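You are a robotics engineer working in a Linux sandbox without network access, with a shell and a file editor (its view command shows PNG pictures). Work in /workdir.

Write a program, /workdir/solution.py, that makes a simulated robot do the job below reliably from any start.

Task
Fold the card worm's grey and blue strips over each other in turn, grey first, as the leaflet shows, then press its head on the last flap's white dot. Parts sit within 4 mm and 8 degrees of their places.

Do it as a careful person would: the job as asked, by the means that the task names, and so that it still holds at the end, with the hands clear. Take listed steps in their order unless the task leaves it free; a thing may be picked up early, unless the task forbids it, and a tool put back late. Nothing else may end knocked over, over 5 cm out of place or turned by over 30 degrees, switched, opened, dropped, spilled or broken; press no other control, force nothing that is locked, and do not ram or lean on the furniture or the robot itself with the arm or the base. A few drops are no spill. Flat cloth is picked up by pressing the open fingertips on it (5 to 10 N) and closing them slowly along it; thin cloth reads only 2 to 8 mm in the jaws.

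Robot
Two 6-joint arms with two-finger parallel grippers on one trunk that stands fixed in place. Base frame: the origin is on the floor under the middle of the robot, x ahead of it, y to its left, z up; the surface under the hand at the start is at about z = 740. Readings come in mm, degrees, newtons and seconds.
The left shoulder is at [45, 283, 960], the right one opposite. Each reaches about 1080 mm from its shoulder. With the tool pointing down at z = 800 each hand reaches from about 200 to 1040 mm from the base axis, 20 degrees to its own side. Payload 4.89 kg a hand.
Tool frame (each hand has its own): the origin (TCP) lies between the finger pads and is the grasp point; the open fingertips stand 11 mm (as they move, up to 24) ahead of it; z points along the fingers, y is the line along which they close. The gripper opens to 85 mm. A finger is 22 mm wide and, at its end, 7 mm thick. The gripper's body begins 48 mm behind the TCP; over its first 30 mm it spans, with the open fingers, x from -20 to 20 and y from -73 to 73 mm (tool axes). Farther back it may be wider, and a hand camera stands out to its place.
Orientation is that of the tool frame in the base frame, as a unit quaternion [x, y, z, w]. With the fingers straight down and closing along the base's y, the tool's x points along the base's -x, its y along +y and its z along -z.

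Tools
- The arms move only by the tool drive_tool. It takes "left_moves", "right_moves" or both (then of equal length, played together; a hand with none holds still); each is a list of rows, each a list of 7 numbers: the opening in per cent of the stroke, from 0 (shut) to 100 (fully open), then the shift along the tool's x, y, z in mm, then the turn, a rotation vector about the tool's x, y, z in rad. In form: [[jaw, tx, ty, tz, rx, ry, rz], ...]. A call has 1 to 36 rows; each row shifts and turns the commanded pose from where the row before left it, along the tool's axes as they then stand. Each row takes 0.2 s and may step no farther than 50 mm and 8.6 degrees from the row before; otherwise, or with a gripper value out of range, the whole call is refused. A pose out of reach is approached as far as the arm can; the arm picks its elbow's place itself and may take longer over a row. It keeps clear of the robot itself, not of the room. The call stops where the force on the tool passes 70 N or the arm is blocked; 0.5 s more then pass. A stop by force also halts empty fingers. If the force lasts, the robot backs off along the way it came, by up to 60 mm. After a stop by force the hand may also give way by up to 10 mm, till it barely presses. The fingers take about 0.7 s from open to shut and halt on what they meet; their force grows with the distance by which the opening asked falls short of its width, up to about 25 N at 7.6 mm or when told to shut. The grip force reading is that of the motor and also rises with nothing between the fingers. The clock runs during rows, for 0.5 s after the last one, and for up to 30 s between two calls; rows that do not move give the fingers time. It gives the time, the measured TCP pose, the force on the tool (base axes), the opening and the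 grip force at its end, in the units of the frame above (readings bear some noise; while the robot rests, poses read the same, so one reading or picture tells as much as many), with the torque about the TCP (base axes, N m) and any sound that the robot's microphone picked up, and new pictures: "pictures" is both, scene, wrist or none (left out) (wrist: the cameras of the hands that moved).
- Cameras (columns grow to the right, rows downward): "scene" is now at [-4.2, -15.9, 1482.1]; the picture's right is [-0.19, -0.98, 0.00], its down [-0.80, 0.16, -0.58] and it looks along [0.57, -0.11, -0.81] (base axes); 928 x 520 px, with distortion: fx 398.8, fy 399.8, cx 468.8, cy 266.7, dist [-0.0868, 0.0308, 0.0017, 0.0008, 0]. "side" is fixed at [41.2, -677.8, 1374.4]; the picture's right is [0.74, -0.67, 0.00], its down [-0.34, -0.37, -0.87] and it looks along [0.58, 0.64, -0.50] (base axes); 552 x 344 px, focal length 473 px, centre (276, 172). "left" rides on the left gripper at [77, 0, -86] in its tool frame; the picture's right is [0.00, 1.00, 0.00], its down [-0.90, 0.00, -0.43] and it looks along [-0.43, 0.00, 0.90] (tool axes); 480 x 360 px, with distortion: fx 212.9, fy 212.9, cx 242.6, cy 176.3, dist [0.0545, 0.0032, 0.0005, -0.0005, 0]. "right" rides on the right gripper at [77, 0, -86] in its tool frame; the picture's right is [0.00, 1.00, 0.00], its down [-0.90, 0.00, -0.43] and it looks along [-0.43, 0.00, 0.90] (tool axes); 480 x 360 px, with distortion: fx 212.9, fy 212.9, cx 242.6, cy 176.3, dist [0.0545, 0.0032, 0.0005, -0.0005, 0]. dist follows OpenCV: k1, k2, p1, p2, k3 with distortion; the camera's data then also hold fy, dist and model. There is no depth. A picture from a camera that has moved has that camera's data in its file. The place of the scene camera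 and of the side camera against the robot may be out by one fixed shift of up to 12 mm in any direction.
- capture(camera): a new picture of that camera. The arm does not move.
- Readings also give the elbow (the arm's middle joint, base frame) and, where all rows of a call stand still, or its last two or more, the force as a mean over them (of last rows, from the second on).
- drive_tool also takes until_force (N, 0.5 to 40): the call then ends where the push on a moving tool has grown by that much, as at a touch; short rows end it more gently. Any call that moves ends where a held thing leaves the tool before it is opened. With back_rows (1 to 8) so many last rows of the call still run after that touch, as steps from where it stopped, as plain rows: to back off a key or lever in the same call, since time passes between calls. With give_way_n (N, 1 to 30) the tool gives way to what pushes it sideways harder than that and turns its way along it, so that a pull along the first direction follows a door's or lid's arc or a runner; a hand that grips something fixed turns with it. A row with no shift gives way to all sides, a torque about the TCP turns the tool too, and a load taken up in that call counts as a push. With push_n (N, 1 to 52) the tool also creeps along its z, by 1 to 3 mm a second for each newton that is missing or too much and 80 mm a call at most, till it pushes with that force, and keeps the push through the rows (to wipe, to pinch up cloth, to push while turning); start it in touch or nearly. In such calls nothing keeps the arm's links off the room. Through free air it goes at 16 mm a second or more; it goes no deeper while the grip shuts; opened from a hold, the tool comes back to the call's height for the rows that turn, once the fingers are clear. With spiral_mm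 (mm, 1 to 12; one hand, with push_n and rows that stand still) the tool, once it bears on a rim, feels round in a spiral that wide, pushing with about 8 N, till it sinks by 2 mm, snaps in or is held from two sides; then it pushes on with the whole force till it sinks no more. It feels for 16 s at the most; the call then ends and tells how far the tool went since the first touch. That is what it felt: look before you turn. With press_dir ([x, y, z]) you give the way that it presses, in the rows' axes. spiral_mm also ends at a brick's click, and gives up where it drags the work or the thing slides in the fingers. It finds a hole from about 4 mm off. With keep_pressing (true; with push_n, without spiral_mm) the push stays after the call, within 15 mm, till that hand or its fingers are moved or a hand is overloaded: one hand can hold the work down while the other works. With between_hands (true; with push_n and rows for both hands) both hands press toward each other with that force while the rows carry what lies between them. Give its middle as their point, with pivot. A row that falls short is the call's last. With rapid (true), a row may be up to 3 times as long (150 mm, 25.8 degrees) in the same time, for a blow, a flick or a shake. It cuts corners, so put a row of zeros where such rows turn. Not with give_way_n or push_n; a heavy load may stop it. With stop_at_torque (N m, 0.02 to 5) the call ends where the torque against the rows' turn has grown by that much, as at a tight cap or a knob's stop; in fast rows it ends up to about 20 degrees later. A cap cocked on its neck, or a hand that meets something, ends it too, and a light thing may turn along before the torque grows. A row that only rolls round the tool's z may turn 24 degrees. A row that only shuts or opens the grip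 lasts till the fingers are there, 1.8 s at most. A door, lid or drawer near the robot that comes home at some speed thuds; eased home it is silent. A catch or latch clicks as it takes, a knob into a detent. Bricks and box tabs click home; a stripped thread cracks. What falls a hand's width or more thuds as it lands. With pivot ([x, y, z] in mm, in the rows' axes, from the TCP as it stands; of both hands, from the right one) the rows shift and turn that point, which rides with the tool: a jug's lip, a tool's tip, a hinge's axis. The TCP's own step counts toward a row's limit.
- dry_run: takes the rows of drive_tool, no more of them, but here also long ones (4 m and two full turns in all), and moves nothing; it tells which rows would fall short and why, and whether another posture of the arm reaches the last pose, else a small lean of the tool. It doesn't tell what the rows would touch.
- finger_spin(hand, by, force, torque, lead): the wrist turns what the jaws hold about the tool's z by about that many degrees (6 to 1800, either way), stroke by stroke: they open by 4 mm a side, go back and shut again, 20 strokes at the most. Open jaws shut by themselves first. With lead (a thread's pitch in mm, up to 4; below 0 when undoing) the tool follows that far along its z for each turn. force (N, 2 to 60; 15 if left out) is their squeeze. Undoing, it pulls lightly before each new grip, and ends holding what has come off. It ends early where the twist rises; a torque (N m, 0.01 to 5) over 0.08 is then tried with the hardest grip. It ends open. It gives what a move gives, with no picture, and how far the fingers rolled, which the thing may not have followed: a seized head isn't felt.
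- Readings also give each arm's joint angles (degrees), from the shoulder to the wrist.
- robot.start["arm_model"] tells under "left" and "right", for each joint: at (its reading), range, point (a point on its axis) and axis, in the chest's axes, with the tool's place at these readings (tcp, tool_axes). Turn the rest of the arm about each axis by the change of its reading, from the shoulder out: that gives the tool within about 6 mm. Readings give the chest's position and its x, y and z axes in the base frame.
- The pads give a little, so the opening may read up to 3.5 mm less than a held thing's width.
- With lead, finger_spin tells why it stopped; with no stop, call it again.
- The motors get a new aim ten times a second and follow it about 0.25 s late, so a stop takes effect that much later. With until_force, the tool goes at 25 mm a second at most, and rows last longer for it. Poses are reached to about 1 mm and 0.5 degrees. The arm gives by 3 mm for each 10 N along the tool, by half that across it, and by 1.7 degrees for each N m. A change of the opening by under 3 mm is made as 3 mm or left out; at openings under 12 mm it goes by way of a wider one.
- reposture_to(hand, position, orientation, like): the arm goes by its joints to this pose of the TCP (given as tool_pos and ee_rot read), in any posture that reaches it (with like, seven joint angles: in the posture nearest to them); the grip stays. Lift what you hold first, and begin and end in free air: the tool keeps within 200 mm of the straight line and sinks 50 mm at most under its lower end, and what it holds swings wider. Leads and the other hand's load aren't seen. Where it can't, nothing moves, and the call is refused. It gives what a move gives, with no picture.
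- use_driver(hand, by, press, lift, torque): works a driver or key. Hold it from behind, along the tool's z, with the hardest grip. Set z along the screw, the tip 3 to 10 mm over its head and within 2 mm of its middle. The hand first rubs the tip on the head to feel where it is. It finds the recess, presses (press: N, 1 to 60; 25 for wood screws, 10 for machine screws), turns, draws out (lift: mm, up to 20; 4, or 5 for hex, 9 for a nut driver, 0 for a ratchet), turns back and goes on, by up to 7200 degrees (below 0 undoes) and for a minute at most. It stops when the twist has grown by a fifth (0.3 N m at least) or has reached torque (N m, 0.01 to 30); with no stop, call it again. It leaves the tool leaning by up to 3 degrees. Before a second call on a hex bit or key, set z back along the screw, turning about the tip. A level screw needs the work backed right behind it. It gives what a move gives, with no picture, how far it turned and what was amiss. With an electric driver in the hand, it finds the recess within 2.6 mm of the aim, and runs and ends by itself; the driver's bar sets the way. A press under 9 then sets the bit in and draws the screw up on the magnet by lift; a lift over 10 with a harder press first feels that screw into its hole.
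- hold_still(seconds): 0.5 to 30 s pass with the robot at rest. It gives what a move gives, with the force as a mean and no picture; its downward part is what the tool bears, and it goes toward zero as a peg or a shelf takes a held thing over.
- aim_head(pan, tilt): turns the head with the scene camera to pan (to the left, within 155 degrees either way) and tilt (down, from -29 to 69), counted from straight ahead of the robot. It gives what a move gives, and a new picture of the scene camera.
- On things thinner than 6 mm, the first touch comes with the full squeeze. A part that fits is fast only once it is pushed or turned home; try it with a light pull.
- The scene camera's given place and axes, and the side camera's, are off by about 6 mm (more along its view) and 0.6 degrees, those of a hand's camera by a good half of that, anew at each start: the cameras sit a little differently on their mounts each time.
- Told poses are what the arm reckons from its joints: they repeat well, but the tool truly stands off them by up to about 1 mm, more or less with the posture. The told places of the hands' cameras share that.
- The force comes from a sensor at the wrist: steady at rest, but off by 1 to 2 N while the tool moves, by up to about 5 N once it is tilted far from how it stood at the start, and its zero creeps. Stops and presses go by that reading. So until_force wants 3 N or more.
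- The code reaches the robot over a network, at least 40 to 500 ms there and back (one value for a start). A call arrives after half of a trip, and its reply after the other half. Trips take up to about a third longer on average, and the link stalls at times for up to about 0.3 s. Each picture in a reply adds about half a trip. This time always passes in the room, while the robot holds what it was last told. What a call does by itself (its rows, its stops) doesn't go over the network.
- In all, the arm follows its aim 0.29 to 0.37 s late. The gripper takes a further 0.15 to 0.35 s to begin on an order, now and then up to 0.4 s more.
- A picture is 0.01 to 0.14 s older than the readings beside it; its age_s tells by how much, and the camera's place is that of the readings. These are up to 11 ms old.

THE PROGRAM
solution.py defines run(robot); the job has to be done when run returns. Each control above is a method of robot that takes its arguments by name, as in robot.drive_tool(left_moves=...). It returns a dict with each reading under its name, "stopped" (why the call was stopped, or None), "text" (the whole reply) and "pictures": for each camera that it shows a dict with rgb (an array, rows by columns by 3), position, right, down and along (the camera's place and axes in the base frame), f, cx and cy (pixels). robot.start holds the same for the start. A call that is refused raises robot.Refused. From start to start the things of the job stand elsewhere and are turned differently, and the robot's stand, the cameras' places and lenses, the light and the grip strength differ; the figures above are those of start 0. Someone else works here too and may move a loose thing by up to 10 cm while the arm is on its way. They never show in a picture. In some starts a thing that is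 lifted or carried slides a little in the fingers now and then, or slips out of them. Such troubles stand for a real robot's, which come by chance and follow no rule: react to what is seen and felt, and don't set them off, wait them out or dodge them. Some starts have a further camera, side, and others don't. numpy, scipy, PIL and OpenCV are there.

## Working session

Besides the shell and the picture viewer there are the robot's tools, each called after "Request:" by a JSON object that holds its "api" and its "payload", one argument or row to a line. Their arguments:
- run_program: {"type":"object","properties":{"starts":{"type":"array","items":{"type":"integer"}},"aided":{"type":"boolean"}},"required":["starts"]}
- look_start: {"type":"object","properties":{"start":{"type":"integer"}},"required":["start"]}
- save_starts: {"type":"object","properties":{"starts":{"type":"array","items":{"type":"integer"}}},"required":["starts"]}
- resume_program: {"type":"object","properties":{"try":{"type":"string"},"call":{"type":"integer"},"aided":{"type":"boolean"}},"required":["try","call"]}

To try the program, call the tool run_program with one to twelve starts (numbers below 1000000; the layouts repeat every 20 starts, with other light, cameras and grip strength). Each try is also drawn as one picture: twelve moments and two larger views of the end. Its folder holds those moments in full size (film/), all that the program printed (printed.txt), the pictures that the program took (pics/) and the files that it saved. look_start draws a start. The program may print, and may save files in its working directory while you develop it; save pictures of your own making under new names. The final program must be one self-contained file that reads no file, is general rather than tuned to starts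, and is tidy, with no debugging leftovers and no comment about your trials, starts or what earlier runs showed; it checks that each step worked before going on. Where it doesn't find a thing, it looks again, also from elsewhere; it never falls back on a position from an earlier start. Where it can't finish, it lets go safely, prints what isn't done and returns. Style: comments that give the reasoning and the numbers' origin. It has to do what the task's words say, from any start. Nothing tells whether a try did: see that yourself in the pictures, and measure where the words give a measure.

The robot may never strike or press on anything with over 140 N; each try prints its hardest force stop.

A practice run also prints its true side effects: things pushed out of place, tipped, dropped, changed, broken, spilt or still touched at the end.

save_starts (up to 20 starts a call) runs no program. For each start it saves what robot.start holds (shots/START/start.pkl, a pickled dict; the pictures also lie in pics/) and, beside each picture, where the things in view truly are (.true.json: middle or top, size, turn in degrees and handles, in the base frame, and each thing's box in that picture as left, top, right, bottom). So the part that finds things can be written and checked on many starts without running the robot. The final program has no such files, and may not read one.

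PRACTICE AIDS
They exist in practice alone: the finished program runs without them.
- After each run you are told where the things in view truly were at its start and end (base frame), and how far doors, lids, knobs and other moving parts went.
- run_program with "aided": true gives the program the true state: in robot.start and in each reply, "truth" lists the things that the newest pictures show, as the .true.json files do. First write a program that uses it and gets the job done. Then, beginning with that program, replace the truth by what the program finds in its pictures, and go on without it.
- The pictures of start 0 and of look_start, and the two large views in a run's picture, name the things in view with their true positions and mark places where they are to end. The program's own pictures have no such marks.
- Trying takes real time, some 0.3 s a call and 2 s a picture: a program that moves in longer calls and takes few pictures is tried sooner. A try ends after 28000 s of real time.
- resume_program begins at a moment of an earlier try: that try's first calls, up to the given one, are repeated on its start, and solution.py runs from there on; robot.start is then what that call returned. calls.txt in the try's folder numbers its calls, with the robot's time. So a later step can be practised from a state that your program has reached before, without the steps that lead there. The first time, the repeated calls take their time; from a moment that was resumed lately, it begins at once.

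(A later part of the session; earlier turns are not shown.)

```bash
cd /workdir && wc -l worm.py && sed -n 1,420p worm.py
```

```text
1254 worm.py
"""Fold the card worm's grey and blue strips over each other and glue its head on.

1. Find the board, the worm and its head, and feel the height of the board.
2. Set the head aside and shift the worm to where both hands reach all its four sides.
3. Make the seven folds, grey first. One hand pins the loose worm; the other raises the
   strip, lays it over the stack and presses the crease. The cameras check each fold.
4. Press the head on the dot, test that the glue holds, and check where the head sits.

Lengths are in mm, angles in degrees and forces in N. A heading is a direction in the
level plane, counted from the base's x toward its y.
"""
import math

import cv2
import numpy as np
from scipy.optimize import least_squares
from scipy.spatial import cKDTree
from scipy.spatial.transform import Rotation

UP = np.array([0.0, 0.0, 1.0])

# The robot and its table.
BOARD_TOP = 749.0         # table at about 740 plus a 9 mm board; a touch gives the true height
PLATFORM_FRONT = 160.0    # nearer than this x, the robot's own platform stands above the board
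SHUT_TIP = 24.0           # shut fingertips stand this far ahead of the TCP (robot's description)
STROKE = 85.0             # full opening of the jaws (robot's description)
WRIST_RANGE = (80, 350)   # headings of the upright right hand that keep its last joint off its stops
SHOULDERS = np.array([[45.0, 283.0, 960.0], [45.0, -283.0, 960.0]])  # (robot's description)
# The hands wait out of the scene camera's view, the left one also out of the right one's way.
PARK = {"left": (480.0, 520.0, 1000.0), "right": (380.0, -400.0, 1000.0)}
CAMERAS = ("scene", "left", "right")

# The worm, by the sizes of its parts. Its frame has the origin on the board under the middle
# of the stack, x along the unfolded grey strip and y along the unfolded blue one.
LEAF_ALONG = [-82.5, -70, -60, -50, -40, -30, -20, -10, 0, 10, 20, 30, 35, 40, 45, 48, 51, 53, 54.2]
LEAF_HALF_WIDTH = [0, 10.6, 18.8, 25.7, 31.8, 37, 41.1, 44, 45.5, 45.4, 43.3, 38.7, 35.1, 30.6,
                   24.5, 19.1, 13.1, 8.2, 0]
LEAF_THICK = 12.0
LEAF_RIM = (2.3, 11.5)    # height of the visible outline where the wall faces the camera, and elsewhere
LEAF_GRIP = (-42.0, 0.0, 19.0)  # TCP across the leaf's tail, where it fits the jaws, tips off the board
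LEAF_GRIP_WIDTH = 74.0    # of the leaf at the pads' front edge
HINGE = 22.5              # the creases lie 45 apart, so each one is this far from the stack's middle
STRIP_END = (222.5, 183.0)  # reach of the unfolded grey and blue strip
STRIP_HALF_WIDTH = 20.0
FOLDS = 7                 # four grey and three blue, in turn (leaflet)
FOLDED = 150              # a set crease rests above 160 degrees; an unset one springs back to about 110
STACK_TOP = 38.0          # the dot on the finished, flattened stack

# The head is a dome with a flat foot. Its frame is on the foot, x toward the face.
HEAD_WIDTH = 42.0
HEAD_CROWN = 32.0         # height of the dome between the feelers
HEAD_TIPS = np.array([[-3.1, 11.1, 44.4], [-3.1, -11.1, 44.4]])  # the red ends of the feelers
HEAD_EYES = np.array([[14.6, 7.1, 25.3], [14.6, -7.1, 25.3]])
HEAD_MIDDLE = 13.0        # height of the middle of the yellow outline
HEAD_GRIP = 26.0          # TCP height that puts the pads on the straight wall, 3 mm over the foot
CARRY_HEIGHT = 28.0       # of the head's foot over the dot: the last flap's free edge springs up by 20

# Each fold needs a slanted hand on either side of its strip. With the strips at 45 degrees to
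# the robot, no hand has to lean straight at the robot or at the leaflet behind the board.
WORK_HEADING = 135.0
WORK_GAP = 175.0          # room that a slanted hand needs between the stack and the leaflet

# Hues as (log red/green, log blue/green) less those of the pink board, which takes out the
# light's brightness and colour cast; and how far from each hue a pixel may lie.
PINK, GREEN, BLUE, GREY, YELLOW, RED, OTHER, UNSEEN = range(8)
BOARD_HUE = np.array([0.42, -0.02])
HUES = np.array([(0, 0), (-1.06, -0.57), (-1.28, 0.37), (-0.32, 0), (-0.16, -1.1), (1.0, 0)])
HUE_SPREAD = np.array([0.25, 0.6, 0.55, 0.3, 0.4, 0.6])


class Trouble(Exception):
    """A step did not go as planned; it can be tried again after a new look."""


class GiveUp(Exception):
    """A step failed too often."""


# ---------------------------------------------------------------------------- geometry

def unit(vector):
    return np.asarray(vector, float) / np.linalg.norm(vector)


def toward(heading):
    return np.array([math.cos(math.radians(heading)), math.sin(math.radians(heading)), 0.0])


def heading_of(vector):
    return math.degrees(math.atan2(vector[1], vector[0]))


def wrap(degrees):
    return (degrees + 180) % 360 - 180


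def apart(a, b):
    """Level distance between two points."""
    return math.hypot(a[0] - b[0], a[1] - b[1])


def gap(points, others):
    """Level distance from each of the points to the nearest of the others."""
    return cKDTree(np.reshape(others, (-1, 3))[:, :2]).query(np.asarray(points)[..., :2])[0]


def level_grid(low, high, height, step):
    x, y = np.meshgrid(np.arange(low[0], high[0], step), np.arange(low[1], high[1], step), indexing="ij")
    return np.stack([x, y, np.full_like(x, height, dtype=float)], axis=-1)


class Place:
    """A level frame. Calling it turns its own coordinates into the base's."""

    def __init__(self, origin, heading):
        self.origin, self.heading = np.array(origin, float), heading
        self.axes = np.array([toward(heading), toward(heading + 90), UP])

    def __call__(self, *local):
        return self.origin + np.asarray(local[0] if len(local) == 1 else local, float) @ self.axes

    def local(self, points):
        return (points - self.origin) @ self.axes.T

    def seen_from(self, frame):
        return Place(frame.local(self.origin), self.heading - frame.heading)

    def turned(self, degrees):
        return Place(self.origin, self.heading + degrees)

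    def near(self, other, mm, degrees):
        return apart(self.origin, other.origin) < mm and abs(wrap(self.heading - other.heading)) < degrees


def leaf_outline():
    """Evenly spaced points round the leaf, less its sharp tail, and their outward normals."""
    along = np.r_[LEAF_ALONG, LEAF_ALONG[-2::-1]]
    across = np.r_[np.negative(LEAF_HALF_WIDTH), LEAF_HALF_WIDTH[-2::-1]]
    length = np.r_[0, np.cumsum(np.hypot(np.diff(along), np.diff(across)))]
    steps = np.linspace(4, length[-1] - 4, 121)
    corners = np.c_[np.interp(steps, length, along), np.interp(steps, length, across), 0 * steps]
    normals = np.cross(np.diff(corners, axis=0), UP)
    return (corners[1:] + corners[:-1]) / 2, normals / np.linalg.norm(normals, axis=1)[:, None]


LEAF, LEAF_NORMALS = leaf_outline()


def hinge_height(fold):
    """Height of the crease for a fold (counted from 0): each flap adds 2 mm to the stack."""
    return 25.5 + 2 * fold


def strip_length(fold):
    """Length of the card that this fold turns over."""
    return STRIP_END[fold % 2] - HINGE - 2 * HINGE * (fold // 2)


def card_footprint(done):
    """Points, 5 mm apart, that fill the outline of the stack and the strips after so many folds.

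    A folded strip points the opposite way, so the strip for fold n has the heading 90 n.
    """
    strips = [level_grid((-HINGE, -STRIP_HALF_WIDTH), (HINGE + strip_length(fold) + 2, STRIP_HALF_WIDTH + 1), 0, 5)
              for fold in (done, done + 1)]
    return np.vstack([Place((0, 0, 0), 90 * (done + i))(strip.reshape(-1, 3)) for i, strip in enumerate(strips)])


def footprint(done):
    """The same for the whole worm, with its leaf."""
    return np.vstack([card_footprint(done)] + [LEAF[::2] * (1, part, 1) for part in np.linspace(0, 1, 9)])


# ------------------------------------------------------------------------------ vision

class View:
    """One picture, sorted by colour, with its camera.

    mounts holds for each camera the error of its told pose: a turn and a shift in its own axes.
    """

    def __init__(self, camera, picture, mounts):
        self.index, self.mounts = CAMERAS.index(camera), mounts
        self.on_hand = camera != "scene"
        self.rgb = picture["rgb"].astype(np.float32)
        self.position = np.array(picture["position"], float)
        self.axes = np.array([picture["right"], picture["down"], picture["along"]], float)
        self.lens = np.array([[picture["f"], 0, picture["cx"]],
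                              [0, picture.get("fy", picture["f"]), picture["cy"]], [0, 0, 1.0]])
        self.dist = np.array(picture.get("dist", np.zeros(5)), float)
        self.found_blobs = {}

        smooth = cv2.GaussianBlur(self.rgb, (0, 0), 0.7)
        logs = np.log(smooth + 4)
        hue = logs[..., [0, 2]] - logs[..., [1]]
        board = (np.abs(hue - BOARD_HUE) < (0.16, 0.13)).all(axis=2) & (smooth[..., 0] > 80)
        board_seen = board.sum() > 500
        self.pink = np.median(hue[board], axis=0) if board_seen else BOARD_HUE
        brightness = np.median(smooth[board][:, 1]) if board_seen else 125.0
        off = np.stack([np.linalg.norm(hue - self.pink - each, axis=2) for each in HUES])
        self.colours = off.argmin(axis=0).astype(np.uint8)
        # The black fingers have the hue of the grey strip; only their darkness tells them apart.
        dark = (smooth[..., 1] < 0.3 * brightness) & np.isin(self.colours, (PINK, GREY))
        self.colours[dark | (off.min(axis=0) > HUE_SPREAD[self.colours])] = OTHER

    def camera(self, mounts=None):
        """The corrected position and axes of the camera."""
        mount = (self.mounts if mounts is None else mounts)[self.index]
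        return (self.position + mount[3:] @ self.axes,
                Rotation.from_rotvec(np.radians(mount[:3])).as_matrix().T @ self.axes)

    def project(self, points, mounts=None):
        """Pixels of points, by OpenCV's lens model."""
        eye, axes = self.camera(mounts)
        local = (points - eye) @ axes.T
        depth = np.maximum(local[..., 2], 1.0)
        x, y = local[..., 0] / depth, local[..., 1] / depth
        k1, k2, p1, p2 = self.dist[:4]
        r2 = x * x + y * y
        grow = 1 + k1 * r2 + k2 * r2 * r2
        bent = np.stack([x * grow + 2 * p1 * x * y + p2 * (r2 + 2 * x * x),
                         y * grow + p1 * (r2 + 2 * y * y) + 2 * p2 * x * y], axis=-1)
        return np.clip(bent * np.diag(self.lens)[:2] + self.lens[:2, 2], -5000, 5000)

    def cast(self, pixel, height):
        """The point at this height that a pixel shows."""
        eye, axes = self.camera()
        flat = cv2.undistortPoints(np.reshape(pixel, (1, 1, 2)).astype(float), self.lens, self.dist)[0, 0]
        ray = np.r_[flat, 1] @ axes
        return eye + ray * (height - eye[2]) / min(ray[2], -1e-3)

    def scale(self, point):
        """Pixels per mm at a point."""
        eye, axes = self.camera()
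        return self.lens[0, 0] / max((point - eye) @ axes[2], 1.0)

    def sample(self, pixels):
        column, row = np.moveaxis(np.rint(pixels).astype(int), -1, 0)
        rows, columns = self.colours.shape
        inside = (column >= 0) & (column < columns) & (row >= 0) & (row < rows)
        return np.where(inside, self.colours[row % rows, column % columns], UNSEEN)

    def colour_at(self, points):
        return self.sample(self.project(points))

    def blobs(self, colour):
        """The pixels of each patch of a colour, largest first, without specks of grain."""
        if colour not in self.found_blobs:
            _, labels = cv2.connectedComponents((self.colours == colour).astype(np.uint8))
            sizes = np.bincount(labels.ravel())
            self.found_blobs[colour] = [np.argwhere(labels == label)[:, ::-1] for label in np.argsort(-sizes)
                                        if label > 0 and sizes[label] >= 12]
        return self.found_blobs[colour]

    def leaf_edges(self, pixels, normals, reach):
        """Where green turns to pink along each normal, to a fraction of a pixel, and whether it does.

        The edge is the steepest rise of the colour's part that is not green. Unlike brightness,
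        that does not change in the leaf's own shade.
        """
        steps = np.arange(-reach - 4, reach + 4.1, 0.5)
        lines = (pixels[:, None] + steps[:, None] * normals[:, None]).astype(np.float32)
        rgb = cv2.remap(self.rgb, lines[..., 0], lines[..., 1], cv2.INTER_LINEAR)
        colours = self.sample(lines)
        green = unit(np.exp(np.insert(self.pink + HUES[GREEN], 1, 0)))
        foreign = np.linalg.norm(np.cross(rgb, green), axis=2)
        rise = foreign[:, 10:-6] + foreign[:, 9:-7] - foreign[:, 7:-9] - foreign[:, 6:-10]
        # Green 3 to 4 pixels inside and pink as far outside: neither a strip nor a finger is in front.
        crossing = ((colours[:, :-16] == GREEN) & (colours[:, 2:-14] == GREEN)
                    & (colours[:, 14:-2] == PINK) & (colours[:, 16:] == PINK))
        best = np.where(crossing, rise, 0)[:, 1:-1].argmax(axis=1) + 1
        each = np.arange(len(pixels))
        before, peak, after = (rise[each, best + shift] for shift in (-1, 0, 1))
        found = crossing[each, best] & (peak > 10) & (peak >= before) & (peak >= after)
        offset = steps[8 + best] + 0.25 * (before - after) / np.minimum(before - 2 * peak + after, -1e-3)
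        return pixels + offset[:, None] * normals, found


class Board:
    """The free part of the pink board. The leaflet stands along its far edge."""

    def __init__(self, place, half_size):
        self.place, self.half_size = place, np.array(half_size)

    def margin(self, points):
        return (self.half_size - np.abs(self.place.local(points)[..., :2])).min(axis=-1)

    def to_leaflet(self, points):
        return self.half_size[0] - self.place.local(points)[..., 0]

    def grid(self, height, step, border=0):
        middle = self.place.origin[:2]
        return level_grid(middle - self.half_size - border, middle + self.half_size + border, height, step)

    def may_hold(self, points):
        """Leaves out the leaflet's drawings, but not a part that was pushed 10 cm off the board."""
        return (self.margin(points) > -120) & (self.to_leaflet(points) > 0)


def find_board(view, height):
    """The largest pink rectangle on the table, if it has the board's size of about 330 by 440."""
    grid = level_grid((PLATFORM_FRONT, -550), (950, 550), height, 2.0)
    pink = cv2.morphologyEx((view.colour_at(grid) == PINK).astype(np.uint8), cv2.MORPH_OPEN, np.ones((9, 9)))
    joined = cv2.morphologyEx(pink, cv2.MORPH_CLOSE, np.ones((31, 31)))  # bridges a strip lying across
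    count, labels, stats, _ = cv2.connectedComponentsWithStats(joined)
    if count < 2:
        return None
    points = grid[(labels == 1 + stats[1:, cv2.CC_STAT_AREA].argmax()) & (pink > 0)]
    middle, size, heading = cv2.minAreaRect(points[:, :2].astype(np.float32))
    quarters = round(heading / 90)
    size = size[::-1] if quarters % 2 else size
    if not (280 < size[0] < 380 and 400 < size[1] < 480):
        return None
    return Board(Place((*middle, height), heading - 90 * quarters), np.divide(size, 2))


def find_leaf(view, board, height):
    """The worm's rough place: where the leaf's shape covers most green, no pink, and has no green round it."""
    step, half = 3.0, 32
    grid = board.grid(height + 0.7 * LEAF_THICK, step, 100)
    colours = view.colour_at(grid)
    green = ((colours == GREEN) & board.may_hold(grid)).astype(np.float32)
    pink = (colours == PINK).astype(np.float32)
    best, place = 1200 / step ** 2, None  # at least a seventh of the leaf's 8500 square mm must show
    for heading in range(0, 360, 5):
        shapes = np.zeros((2, 2 * half + 1, 2 * half + 1), np.uint8)
        for shape, grow in zip(shapes, (0, 10)):
            outline = Place((0, 0, 0), heading)(LEAF + grow * LEAF_NORMALS)[:, 1::-1] / step + half
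            cv2.fillPoly(shape, [np.rint(16 * outline).astype(np.int32)], 1, shift=4)
        inside, ring = shapes[0].astype(np.float32), (shapes[1] - shapes[0]).astype(np.float32)
        score = cv2.filter2D(green, -1, inside - ring) - cv2.filter2D(pink, -1, inside)
        at = np.unravel_index(score.argmax(), score.shape)
        if score[at] > best:
            best, place = score[at], Place((*grid[at][:2], height), heading)
    return place


class Rim:
    """The leaf's outline as traced in one view, and the worm's place that fits it."""

    ENOUGH = 20  # of the outline's 120 points

    def __init__(self, view, worm):
        self.view, self.worm = view, worm
        for reach in (8, 4, 3):  # the search narrows from the rough place's error to the edge's blur
            self.trace(reach)
            if len(self.points) < self.ENOUGH:
                return
            fit = least_squares(lambda x: self.misfit(self.shifted(x)), np.zeros(3), loss="soft_l1")
            self.worm = self.shifted(fit.x)

    def shifted(self, x):
        return Place(self.worm.origin + (x[0], x[1], 0), self.worm.heading + x[2])

    def trace(self, reach):
        view, worm = self.view, self.worm
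        outward = LEAF_NORMALS @ worm.axes
        wall_hidden = np.sum(outward * (view.camera()[0] - worm(LEAF)), axis=1) < 0
        points = LEAF + np.outer(np.take(LEAF_RIM, wall_hidden), UP)
        pixels = view.project(worm(points))
        normals = (view.project(worm(points) + np.cross(UP, outward)) - pixels) @ [[0, 1], [-1, 0]]
        normals /= np.linalg.norm(normals, axis=1)[:, None] + 1e-9
        edges, found = view.leaf_edges(pixels, normals, max(2, round(reach * view.scale(worm.origin))))
        self.points, self.edges, self.normals = points[found], edges[found], normals[found]

    def misfit(self, worm, mounts=None, shift=0):
        """Pixels between the traced edge and the outline of a worm at this place."""
        return np.sum((self.view.project(worm(self.points) + shift, mounts) - self.edges) * self.normals, axis=1)


class Eyes:
    """The cameras. Each look at the leaf also teaches how they truly sit on their mounts."""

    def __init__(self, robot):
        self.robot, self.head_aim = robot, None
        self.mounts = np.zeros((3, 6))
        # How far the mounts may be off, by the robot's description: 0.6 degrees and about 6 mm
        # for the scene camera, more along its view, and a good half of that for a hand's.
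        spread = [[0.6, 0.6, 0.6, 5, 5, 9]] + 2 * [[0.35, 0.35, 0.35, 2.5, 2.5, 4.5]]
        self.weights = np.diag(1 / np.ravel(spread))

    def aim_head(self, pan, tilt):
        if (pan, tilt) != self.head_aim:
            self.robot.aim_head(pan=pan, tilt=tilt)
            self.head_aim = (pan, tilt)

    def look(self, *cameras):
        self.robot.hold_still(seconds=0.5)  # the arm lags by 0.37 s and a picture by 0.14 s at most
        return [View(camera, self.robot.capture(camera=camera)["pictures"][camera], self.mounts)
                for camera in cameras]

    def find_worm(self, views, board, height, learn=True, hand_views=1):
        """The worm's place that fits all views, of which so many must be from a hand; or None."""
        roughs = [(view, find_leaf(view, board, height)) for view in views]
        rims = [Rim(view, rough) for view, rough in roughs if rough]
        rims = [rim for rim in rims if len(rim.points) >= Rim.ENOUGH]
        if not rims:
            return None
        first = max(rims, key=lambda rim: (rim.view.on_hand, len(rim.points)))
        rims = [rim for rim in rims if rim.worm.near(first.worm, 45, 10)]  # beyond any mount's error
        if sum(rim.view.on_hand for rim in rims) < hand_views:
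            return None

        def misfits(x):
            # Unknown are the worm's place, the change of the mounts, and for each view the arm's
            # own error (under 1 mm) and a bias of its edges. Each is divided by its usual size.
            worm, change, own = first.shifted(x), x[3:21], x[21:].reshape(-1, 4)
            mounts = self.mounts + change.reshape(3, 6)
            edges = [(rim.misfit(worm, mounts, each[:3]) + each[3]) / 0.7 for rim, each in zip(rims, own)]
            return np.concatenate([self.weights @ change, (own / (0.6, 0.6, 0.6, 0.3)).ravel(), *edges])

        fit = least_squares(misfits, np.zeros(21 + 4 * len(rims)))
        priors, edges = np.split(fit.fun, [18 + 4 * len(rims)])
        if np.sum(priors ** 2) > 60 or np.mean(edges ** 2) > 4:
            return None  # the views disagree: the worm moved between them, or this is not its leaf
        if learn:
            self.mounts += fit.x[3:21].reshape(3, 6)
            covariance = np.linalg.inv(fit.jac.T @ fit.jac)[3:21, 3:21]
            self.weights = np.linalg.cholesky(np.linalg.inv(covariance)).T
        return first.shifted(fit.x)
```

```bash
cd /workdir && sed -n 420,840p worm.py
```

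```text
        return first.shifted(fit.x)


def strip_angle(views, worm, fold):
    """How far this fold's strip is turned: the angle at which the views show its colour; or None."""
    flap = worm.turned(90 * fold)
    colour = (GREY, BLUE)[fold % 2]
    # Points well inside the card's edges, and short of its far end, which sags.
    reach, across = (x.ravel() for x in np.meshgrid(np.linspace(12, min(strip_length(fold) - 5, 110), 16),
                                                    np.linspace(-16, 16, 7)))
    angles = np.arange(-20, 195, 2)
    shares = []
    for angle in np.radians(angles):
        points = flap(np.c_[HINGE + reach * math.cos(angle), across, hinge_height(fold) + reach * math.sin(angle)])
        seen = np.concatenate([view.colour_at(points) for view in views])
        # Points behind the black fingers don't count, as long as most of one view's worth is left.
        shares.append(np.sum(seen == colour) / max(np.sum(seen < OTHER), 0.8 * len(points)))
    best = max(shares)  # the grey pads and the other strip may hide half of the rest
    return np.median(angles[np.array(shares) > best - 0.02]) if best > 0.4 else None


def find_dome(view, board, height):
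    """The head's rough foot point, from a yellow patch of about its 1400 square mm; or None."""
    best, foot = -np.inf, None
    for blob in view.blobs(YELLOW):
        moments = cv2.moments(cv2.convexHull(blob.astype(np.int32)))
        if moments["m00"] < 12:
            continue
        middle = view.cast(np.array([moments["m10"], moments["m01"]]) / moments["m00"], height + HEAD_MIDDLE)
        area = moments["m00"] / view.scale(middle) ** 2
        merit = area / 100 + min(board.margin(middle), 0)  # a patch on the board beats one beside it
        if board.may_hold(middle) and 600 < area < 2600 and merit > best:
            best, foot = merit, middle - HEAD_MIDDLE * UP
    return foot


def find_head(view, board, height):
    """The place of a head that stands upright at this height, from its two red tips; or None."""
    dome = find_dome(view, board, height)
    if dome is None:
        return None
    tips = [view.cast(blob.mean(axis=0), height + HEAD_TIPS[0, 2]) for blob in view.blobs(RED)]
    tips = [tip for tip in tips if apart(tip, dome) < 25][:2]
    if len(tips) < 2 or abs(apart(*tips) - apart(*HEAD_TIPS)) > 3:
        return None

    def doubt(head):
        # The tips lean toward the back, and the eyes are not yellow: both tell the face's side.
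        eyes = head([eye + (0, across, 0) for eye in HEAD_EYES for across in (-3.5, 0, 3.5)])
        return apart(head.origin, dome) + 4 * np.mean(view.colour_at(eyes) == YELLOW)

    headings = [heading_of(tips[0] - tips[1]) + side for side in (90, -90)]
    head = min((Place(Place(np.mean(tips, axis=0), heading)(-HEAD_TIPS.mean(axis=0)), heading)
                for heading in headings), key=doubt)
    return head if apart(head.origin, dome) < 6 else None


def locate_head(views, board, height):
    """The head's place from two opposite views, at the height where they agree; or None.

    It may stand on anything from the table beside the board to the finished stack.
    """
    best, head = 4.0, None  # the views may differ by their cameras' errors, 2 mm each
    for level in range(-12, 46, 2):
        one, other = (find_head(view, board, height + level) for view in views)
        if one and other and one.near(other, 6, 10):
            doubt = apart(one.origin, other.origin) - (1.5 if level in (0, STACK_TOP) else 0)
            if doubt < best:
                best, head = doubt, Place((one.origin + other.origin) / 2,
                                          one.heading + wrap(other.heading - one.heading) / 2)
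    return head


def locate_fallen_head(views, board, height):
    """The middle of a head in any posture, and those of its red tips that show; or None."""
    pairs = [[find_dome(view, board, height + level) for view in views] for level in range(-12, 56, 2)]
    pairs = [(one, other) for one, other in pairs if one is not None and other is not None and apart(one, other) < 4]
    if not pairs:
        return None
    middle = np.mean(min(pairs, key=lambda pair: apart(*pair)), axis=0) + HEAD_MIDDLE * UP
    tips = [view.cast(blob.mean(axis=0), middle[2]) for view in views for blob in view.blobs(RED)]
    return middle, [tip for tip in tips if apart(tip, middle) < 42 and board.may_hold(tip)]


# -------------------------------------------------------------------------------- arms

def upright(heading):
    """Tool axes with the fingers straight down and the camera toward a heading."""
    return np.column_stack([toward(heading), toward(heading - 90), -UP])


def wrist_heading(heading):
    """The same heading, counted so that the way between two of them avoids the wrist's stops."""
    middle = sum(WRIST_RANGE) / 2
    return middle + wrap(heading - middle)


def shut_tip(point, axes):
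    """The tool's pose that puts the tip of the shut fingers at a point."""
    return point - SHUT_TIP * axes[:, 2], axes


def lower_tip(point, axes):
    """The tool's pose that puts the lower of the open fingertips (11 ahead of the TCP) at a point."""
    return point + STROKE / 2 * np.sign(axes[2, 1]) * axes[:, 1] - 11 * axes[:, 2], axes


class Arm:
    """One arm. Rows count from the commanded pose, so that is tracked in aim as (position, axes)."""

    def __init__(self, robot, readings, name):
        self.robot, self.readings, self.name = robot, readings, name
        self.jaw = 100.0
        self.clasping = False
        self.aim = self.pose()

    def pose(self):
        return (np.array(self.readings[self.name + "_tool_pos"], float),
                Rotation.from_quat(self.readings[self.name + "_ee_rot"]).as_matrix())

    def place(self):
        position, axes = self.pose()
        return Place(position, wrist_heading(heading_of(axes[:, 0])))

    def width(self):
        return self.readings[self.name + "_grip_width"]

    def is_upright(self):
        return self.aim[1][2, 2] < -0.95

    def tip_height(self):
        """The lowest edge of the shut fingertips, which are 7 mm thick each."""
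        position, axes = self.pose()
        return position[2] + SHUT_TIP * axes[2, 2] - 7 * abs(axes[2, 1])

    def slanted(self, heading, slope=44.0):
        """Tool axes for reaching in from a heading, one finger above the other.

        The camera then stands out level, on the side that the wrist can turn to. At about
        45 degrees both hands fit round the stack and their bodies stay off the board.
        """
        along = -(toward(heading) * math.cos(math.radians(slope)) + UP * math.sin(math.radians(slope)))
        camera = toward(heading + (90 if self.name == "left" else -90))
        return np.column_stack([camera, np.cross(along, camera), along])

    def route(self, *stops, step=40.0):
        """Poses, one for each row of 0.2 s, straight through the stops (poses, or bare positions)."""
        path, (position, axes) = [], self.aim
        for stop in stops:
            goal, goal_axes = stop if isinstance(stop, tuple) else (stop, axes)
            turn = Rotation.from_matrix(axes.T @ goal_axes).as_rotvec()
            degrees = math.degrees(np.linalg.norm(turn))
            count = math.ceil(max(np.linalg.norm(goal - position) / step, degrees / 8, 1))  # a row allows 8.6
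            path += [(position + (goal - position) * part, axes @ Rotation.from_rotvec(turn * part).as_matrix())
                     for part in np.arange(1, count + 1) / count]
            position, axes = goal, goal_axes
        return path

    def swing(self, goal, heading, step=40.0):
        """A route to an upright pose. A long turn goes in halves, lest it take the short way round."""
        start, first = self.aim[0], wrist_heading(heading_of(self.aim[1][:, 0]))
        parts = (0.5, 1) if abs(heading - first) > 120 else (1,)
        return self.route(*[(start + (goal - start) * part, upright(first + (heading - first) * part))
                            for part in parts], step=step)

    def rows(self, path):
        rows = []
        for position, axes in path:
            shift = self.aim[1].T @ (position - self.aim[0])
            turn = Rotation.from_matrix(self.aim[1].T @ axes).as_rotvec()
            rows.append([float(value) for value in (self.jaw, *shift, *turn)])
            self.aim = (position, axes)
        return rows

    def follow(self, path, **options):
        return drive({self: path}, **options)

    def go(self, *stops, step=40.0):
        self.follow(self.route(*stops, step=step))

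    def creep(self, goal, force, step):
        """Move until the goal or a touch; tells whether it touched. Hard things want steps under 1 mm."""
        return self.follow(self.route(goal, step=step), until_force=force)

    def press(self, force, path, keep=False):
        """Push straight down along a path. The robot shifts the aim meanwhile, so ease() must follow."""
        self.follow(path, push_n=force, press_dir=[float(x) for x in -UP @ self.aim[1]], keep_pressing=keep)

    def ease(self, shift):
        """Move out of contact, where the pose can be trusted as the aim again."""
        path = self.route(self.aim[0] + shift, step=8)
        self.follow(path + path[-1:], exact=False)
        self.settle()

    def settle(self):
        """Take the pose reached in free air as the aim; over a long way the two part by up to 2 mm."""
        self.aim = self.pose()

    def grip(self, jaw):
        self.jaw, self.clasping = jaw, False
        self.follow([self.aim])

    def clasp(self, width):
        """Shut on a thing. The force is full at 7.6 mm short of its width, so ask for 12: jaws
        that shut farther would shoot a slipping thing out."""
        self.grip(100 * (width - 12) / STROKE)
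        self.clasping = True

    def holds(self):
        """Whether something keeps the clasping jaws 3 to 16 mm from the opening asked."""
        return self.clasping and 3 < self.width() - self.jaw * STROKE / 100 < 16

    def let_go(self):
        """Open by 6 mm a side only, so that the fingers push nothing beside them."""
        self.grip(min(100 * (self.width() + 12) / STROKE, 100))


def drive(paths, exact=True, **options):
    """Play the arms' paths together. Tells whether an awaited touch came; any other stop is Trouble."""
    arms = list(paths)
    robot, readings = arms[0].robot, arms[0].readings
    count = max(len(path) for path in paths.values())
    padded = {arm: path + path[-1:] * (count - len(path)) for arm, path in paths.items()}
    for start in range(0, count, 36):  # the most rows that a call takes
        moves = {arm.name + "_moves": arm.rows(padded[arm][start:start + 36]) for arm in arms}
        readings.update(robot.drive_tool(**moves, **options))
        if readings["stopped"]:
            for arm in arms:
                arm.aim = arm.pose()
            if "until_force" in options:
                return True
            raise Trouble(readings["stopped"])
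    if exact and "push_n" not in options:
        for arm in arms:
            if np.linalg.norm(arm.pose()[0] - arm.aim[0]) > 8:  # more than the arm gives under 25 N
                raise Trouble("the %s hand fell short of its aim" % arm.name)
    return False


# ----------------------------------------------------------------------------- the job

class Job:
    """The steps of the job. Those that take a round number look first, act if there is
    something left to do, and return True once they have seen that nothing is."""

    def __init__(self, robot):
        self.robot, self.readings = robot, dict(robot.start)
        self.left, self.right = Arm(robot, self.readings, "left"), Arm(robot, self.readings, "right")
        self.eyes = Eyes(robot)
        self.height = BOARD_TOP
        self.board = self.worm = self.dome = None
        self.done = 0  # folds made and checked
        self.glued = False

    def insist(self, step, rounds):
        """Repeat a step until it has seen its work done. After trouble the hands back off first."""
        for number in range(rounds):
            try:
                if step(number):
                    return
                reason = "the check kept failing"
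            except (Trouble, self.robot.Refused) as trouble:
                reason = str(trouble)
                self.withdraw()
        raise GiveUp(reason)

    def withdraw(self):
        """Set down what is held and lift the hands clear: the folding one before the pinning one."""
        self.readings.update(self.robot.hold_still(seconds=1))  # emptied jaws shut in this time
        clear = self.height + 135
        for arm in self.hands() if self.worm else (self.left, self.right):
            position, axes = arm.aim = arm.pose()
            try:
                if arm.holds():
                    arm.creep(np.array([*position[:2], self.height + 10]), 3, 0.8)
                if arm.clasping:
                    arm.let_go()
                if position[2] < clear:
                    if not arm.is_upright():
                        arm.ease(-35 * axes[:, 2])  # out from under the strip, or it would lift it
                    arm.ease(UP * max(clear - arm.aim[0][2], 0))
            except Trouble:
                continue

    def park(self):
        paths = {}
        for arm in (self.left, self.right):
            arm.jaw = 100
            goal = np.array(PARK[arm.name])
            paths[arm] = arm.swing(goal, 180) if arm.is_upright() else arm.route((goal, upright(180)))
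        drive(paths)

    # Finding things

    def hover(self, point, heading, rise):
        """Bring the right hand's camera nearly straight over a point, clear of the fingers' outline."""
        arm = self.right
        arm.jaw = 100
        goal = point - 45 * toward(heading) + rise * UP
        if apart(goal, arm.aim[0]) > 150:  # a long way is made high above the parts
            arm.follow(arm.swing(np.array([*goal[:2], max(goal[2], self.height + 130)]), heading))
        arm.follow(arm.swing(goal, heading))

    def look_from_both_sides(self, point, *cameras):
        """Views with the hand turned by half a turn between them, so that its camera's errors cancel."""
        views = []
        for heading in (270, 90):
            self.hover(point, heading, 110)  # the fingertips pass 13 mm over a head on the stack
            views += self.eyes.look(*cameras)
        return views

    def survey(self):
        """Find the board, the worm and its head anew: from several aims of the robot's head,
        and failing that with the hand's camera over each quarter of the board."""
        self.park()
        self.worm = self.dome = None
        for aim in ((0, 60), (-20, 50), (20, 50), (0, 60)):
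            self.eyes.aim_head(*aim)
            view, = self.eyes.look("scene")
            self.board = find_board(view, self.height) or self.board
            if self.board and self.search(view):
                return
        if not self.board:
            raise Trouble("the board is not in sight")
        for along, across in ((-40, -110), (-40, 110), (60, 110), (60, -110)):
            self.hover(self.board.place(along, across, 0), 180, 200)
            if self.search(*self.eyes.look("right")):
                return
        raise Trouble("the worm or its head is not in sight")

    def search(self, view):
        self.worm = find_leaf(view, self.board, self.height) or self.worm
        self.track_head([view])
        return self.worm and self.dome is not None

    def track_head(self, views):
        for view in views:
            dome = find_dome(view, self.board, self.height)
            if dome is not None:
                self.dome = dome
                return

    def measure_worm(self):
        """Fix the worm's place to about 1 mm. Returns the hand's two views."""
        views = self.look_from_both_sides(self.worm.origin, "right", "scene")
        worm = self.eyes.find_worm(views, self.board, self.height, hand_views=2)
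        if worm is None:
            raise Trouble("the worm is not where it was seen")
        self.worm = worm
        return views[::2]

    def measure_head(self, views=None):
        """The place of the upright head. One that has fallen over is stood up for the next round."""
        views = views or self.look_from_both_sides(self.dome, "right")
        head = locate_head(views, self.board, self.height)
        if head:
            return head
        fallen = not self.glued and locate_fallen_head(views, self.board, self.height)
        if fallen:
            self.stand_head_up(*fallen)
        raise Trouble("the head did not stand upright where it was seen")

    def free_spots(self):
        """Points of the board with room for the head and the fingers round it.

        Within 290 mm of a shoulder the right arm would meet the robot's body or the left arm.
        """
        spots = self.board.grid(self.height, 10).reshape(-1, 3)
        return spots[(self.board.margin(spots) > 30) & (self.board.to_leaflet(spots) > 60)
                     & (gap(spots, self.worm(footprint(self.done))) > 55) & (gap(spots, SHOULDERS) > 290)]

    def calibrate(self, _):
        """Feel the board at its emptiest spot; a finger under a strip has only 8 mm to spare."""
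        self.survey()
        spots = self.free_spots()
        room = np.minimum(gap(spots, np.vstack([self.worm(footprint(0)), self.dome])), 2 * self.board.margin(spots))
        spot, arm = spots[room.argmax()], self.right
        arm.jaw = 0
        arm.go(spot + 130 * UP, spot + (SHUT_TIP + 52) * UP, step=25)
        touched = (arm.creep(spot + (SHUT_TIP + 12) * UP, 4, 3)
                   or arm.creep(spot + (SHUT_TIP - 12) * UP, 4, 0.6))
        felt = arm.tip_height()
        arm.ease(90 * UP)
        if not touched or abs(felt - BOARD_TOP) > 8:
            raise Trouble("the finger did not meet the bare board")
        self.height = self.worm.origin[2] = self.dome[2] = felt
        self.measure_worm()
        return True

    # Making room

    def work_place(self):
        """As far from the robot as the leaflet allows, and as near to its middle as the board does."""
        far_edge = self.board.place(self.board.half_size[0], 0, 0)
        return Place((far_edge[0] - WORK_GAP, np.clip(0, far_edge[1] - 110, far_edge[1] + 110), self.height),
                     WORK_HEADING)

    def worm_way(self):
        """The worm's places on the way to its work place, the strips 15 mm off platform and leaflet."""
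        start, goal = self.worm, self.work_place()
        if start.near(goal, 15, 6):
            return []
        turn, shape = wrap(goal.heading - start.heading), footprint(self.done)
        count = math.ceil(max(abs(turn) / 4, apart(start.origin, goal.origin) / 10))
        way = []
        for part in np.arange(1, count + 1) / count:
            place = Place(start.origin + (goal.origin - start.origin) * part, start.heading + turn * part)
            points = place(shape)
            shift = min(max(PLATFORM_FRONT + 15 - points[:, 0].min(), 0), self.board.to_leaflet(points).min() - 15)
            way.append(Place(place.origin + (shift, 0, 0), place.heading))
        return way

    def clear_of_way(self, spots):
        """Room to spare between a head at these spots and the moving worm (its radius and 20 mm)."""
        shape = footprint(self.done)
        return gap(spots, [place(shape) for place in [self.worm] + self.worm_way()]) - 40

    def clear_of_folds(self, spots):
        """The same toward the strips still to be laid, and the low hands within 170 mm of the stack."""
        work = (self.worm_way() or [self.worm])[-1]
        strips = np.vstack([work(footprint(done)) for done in range(self.done, FOLDS + 1)])
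```

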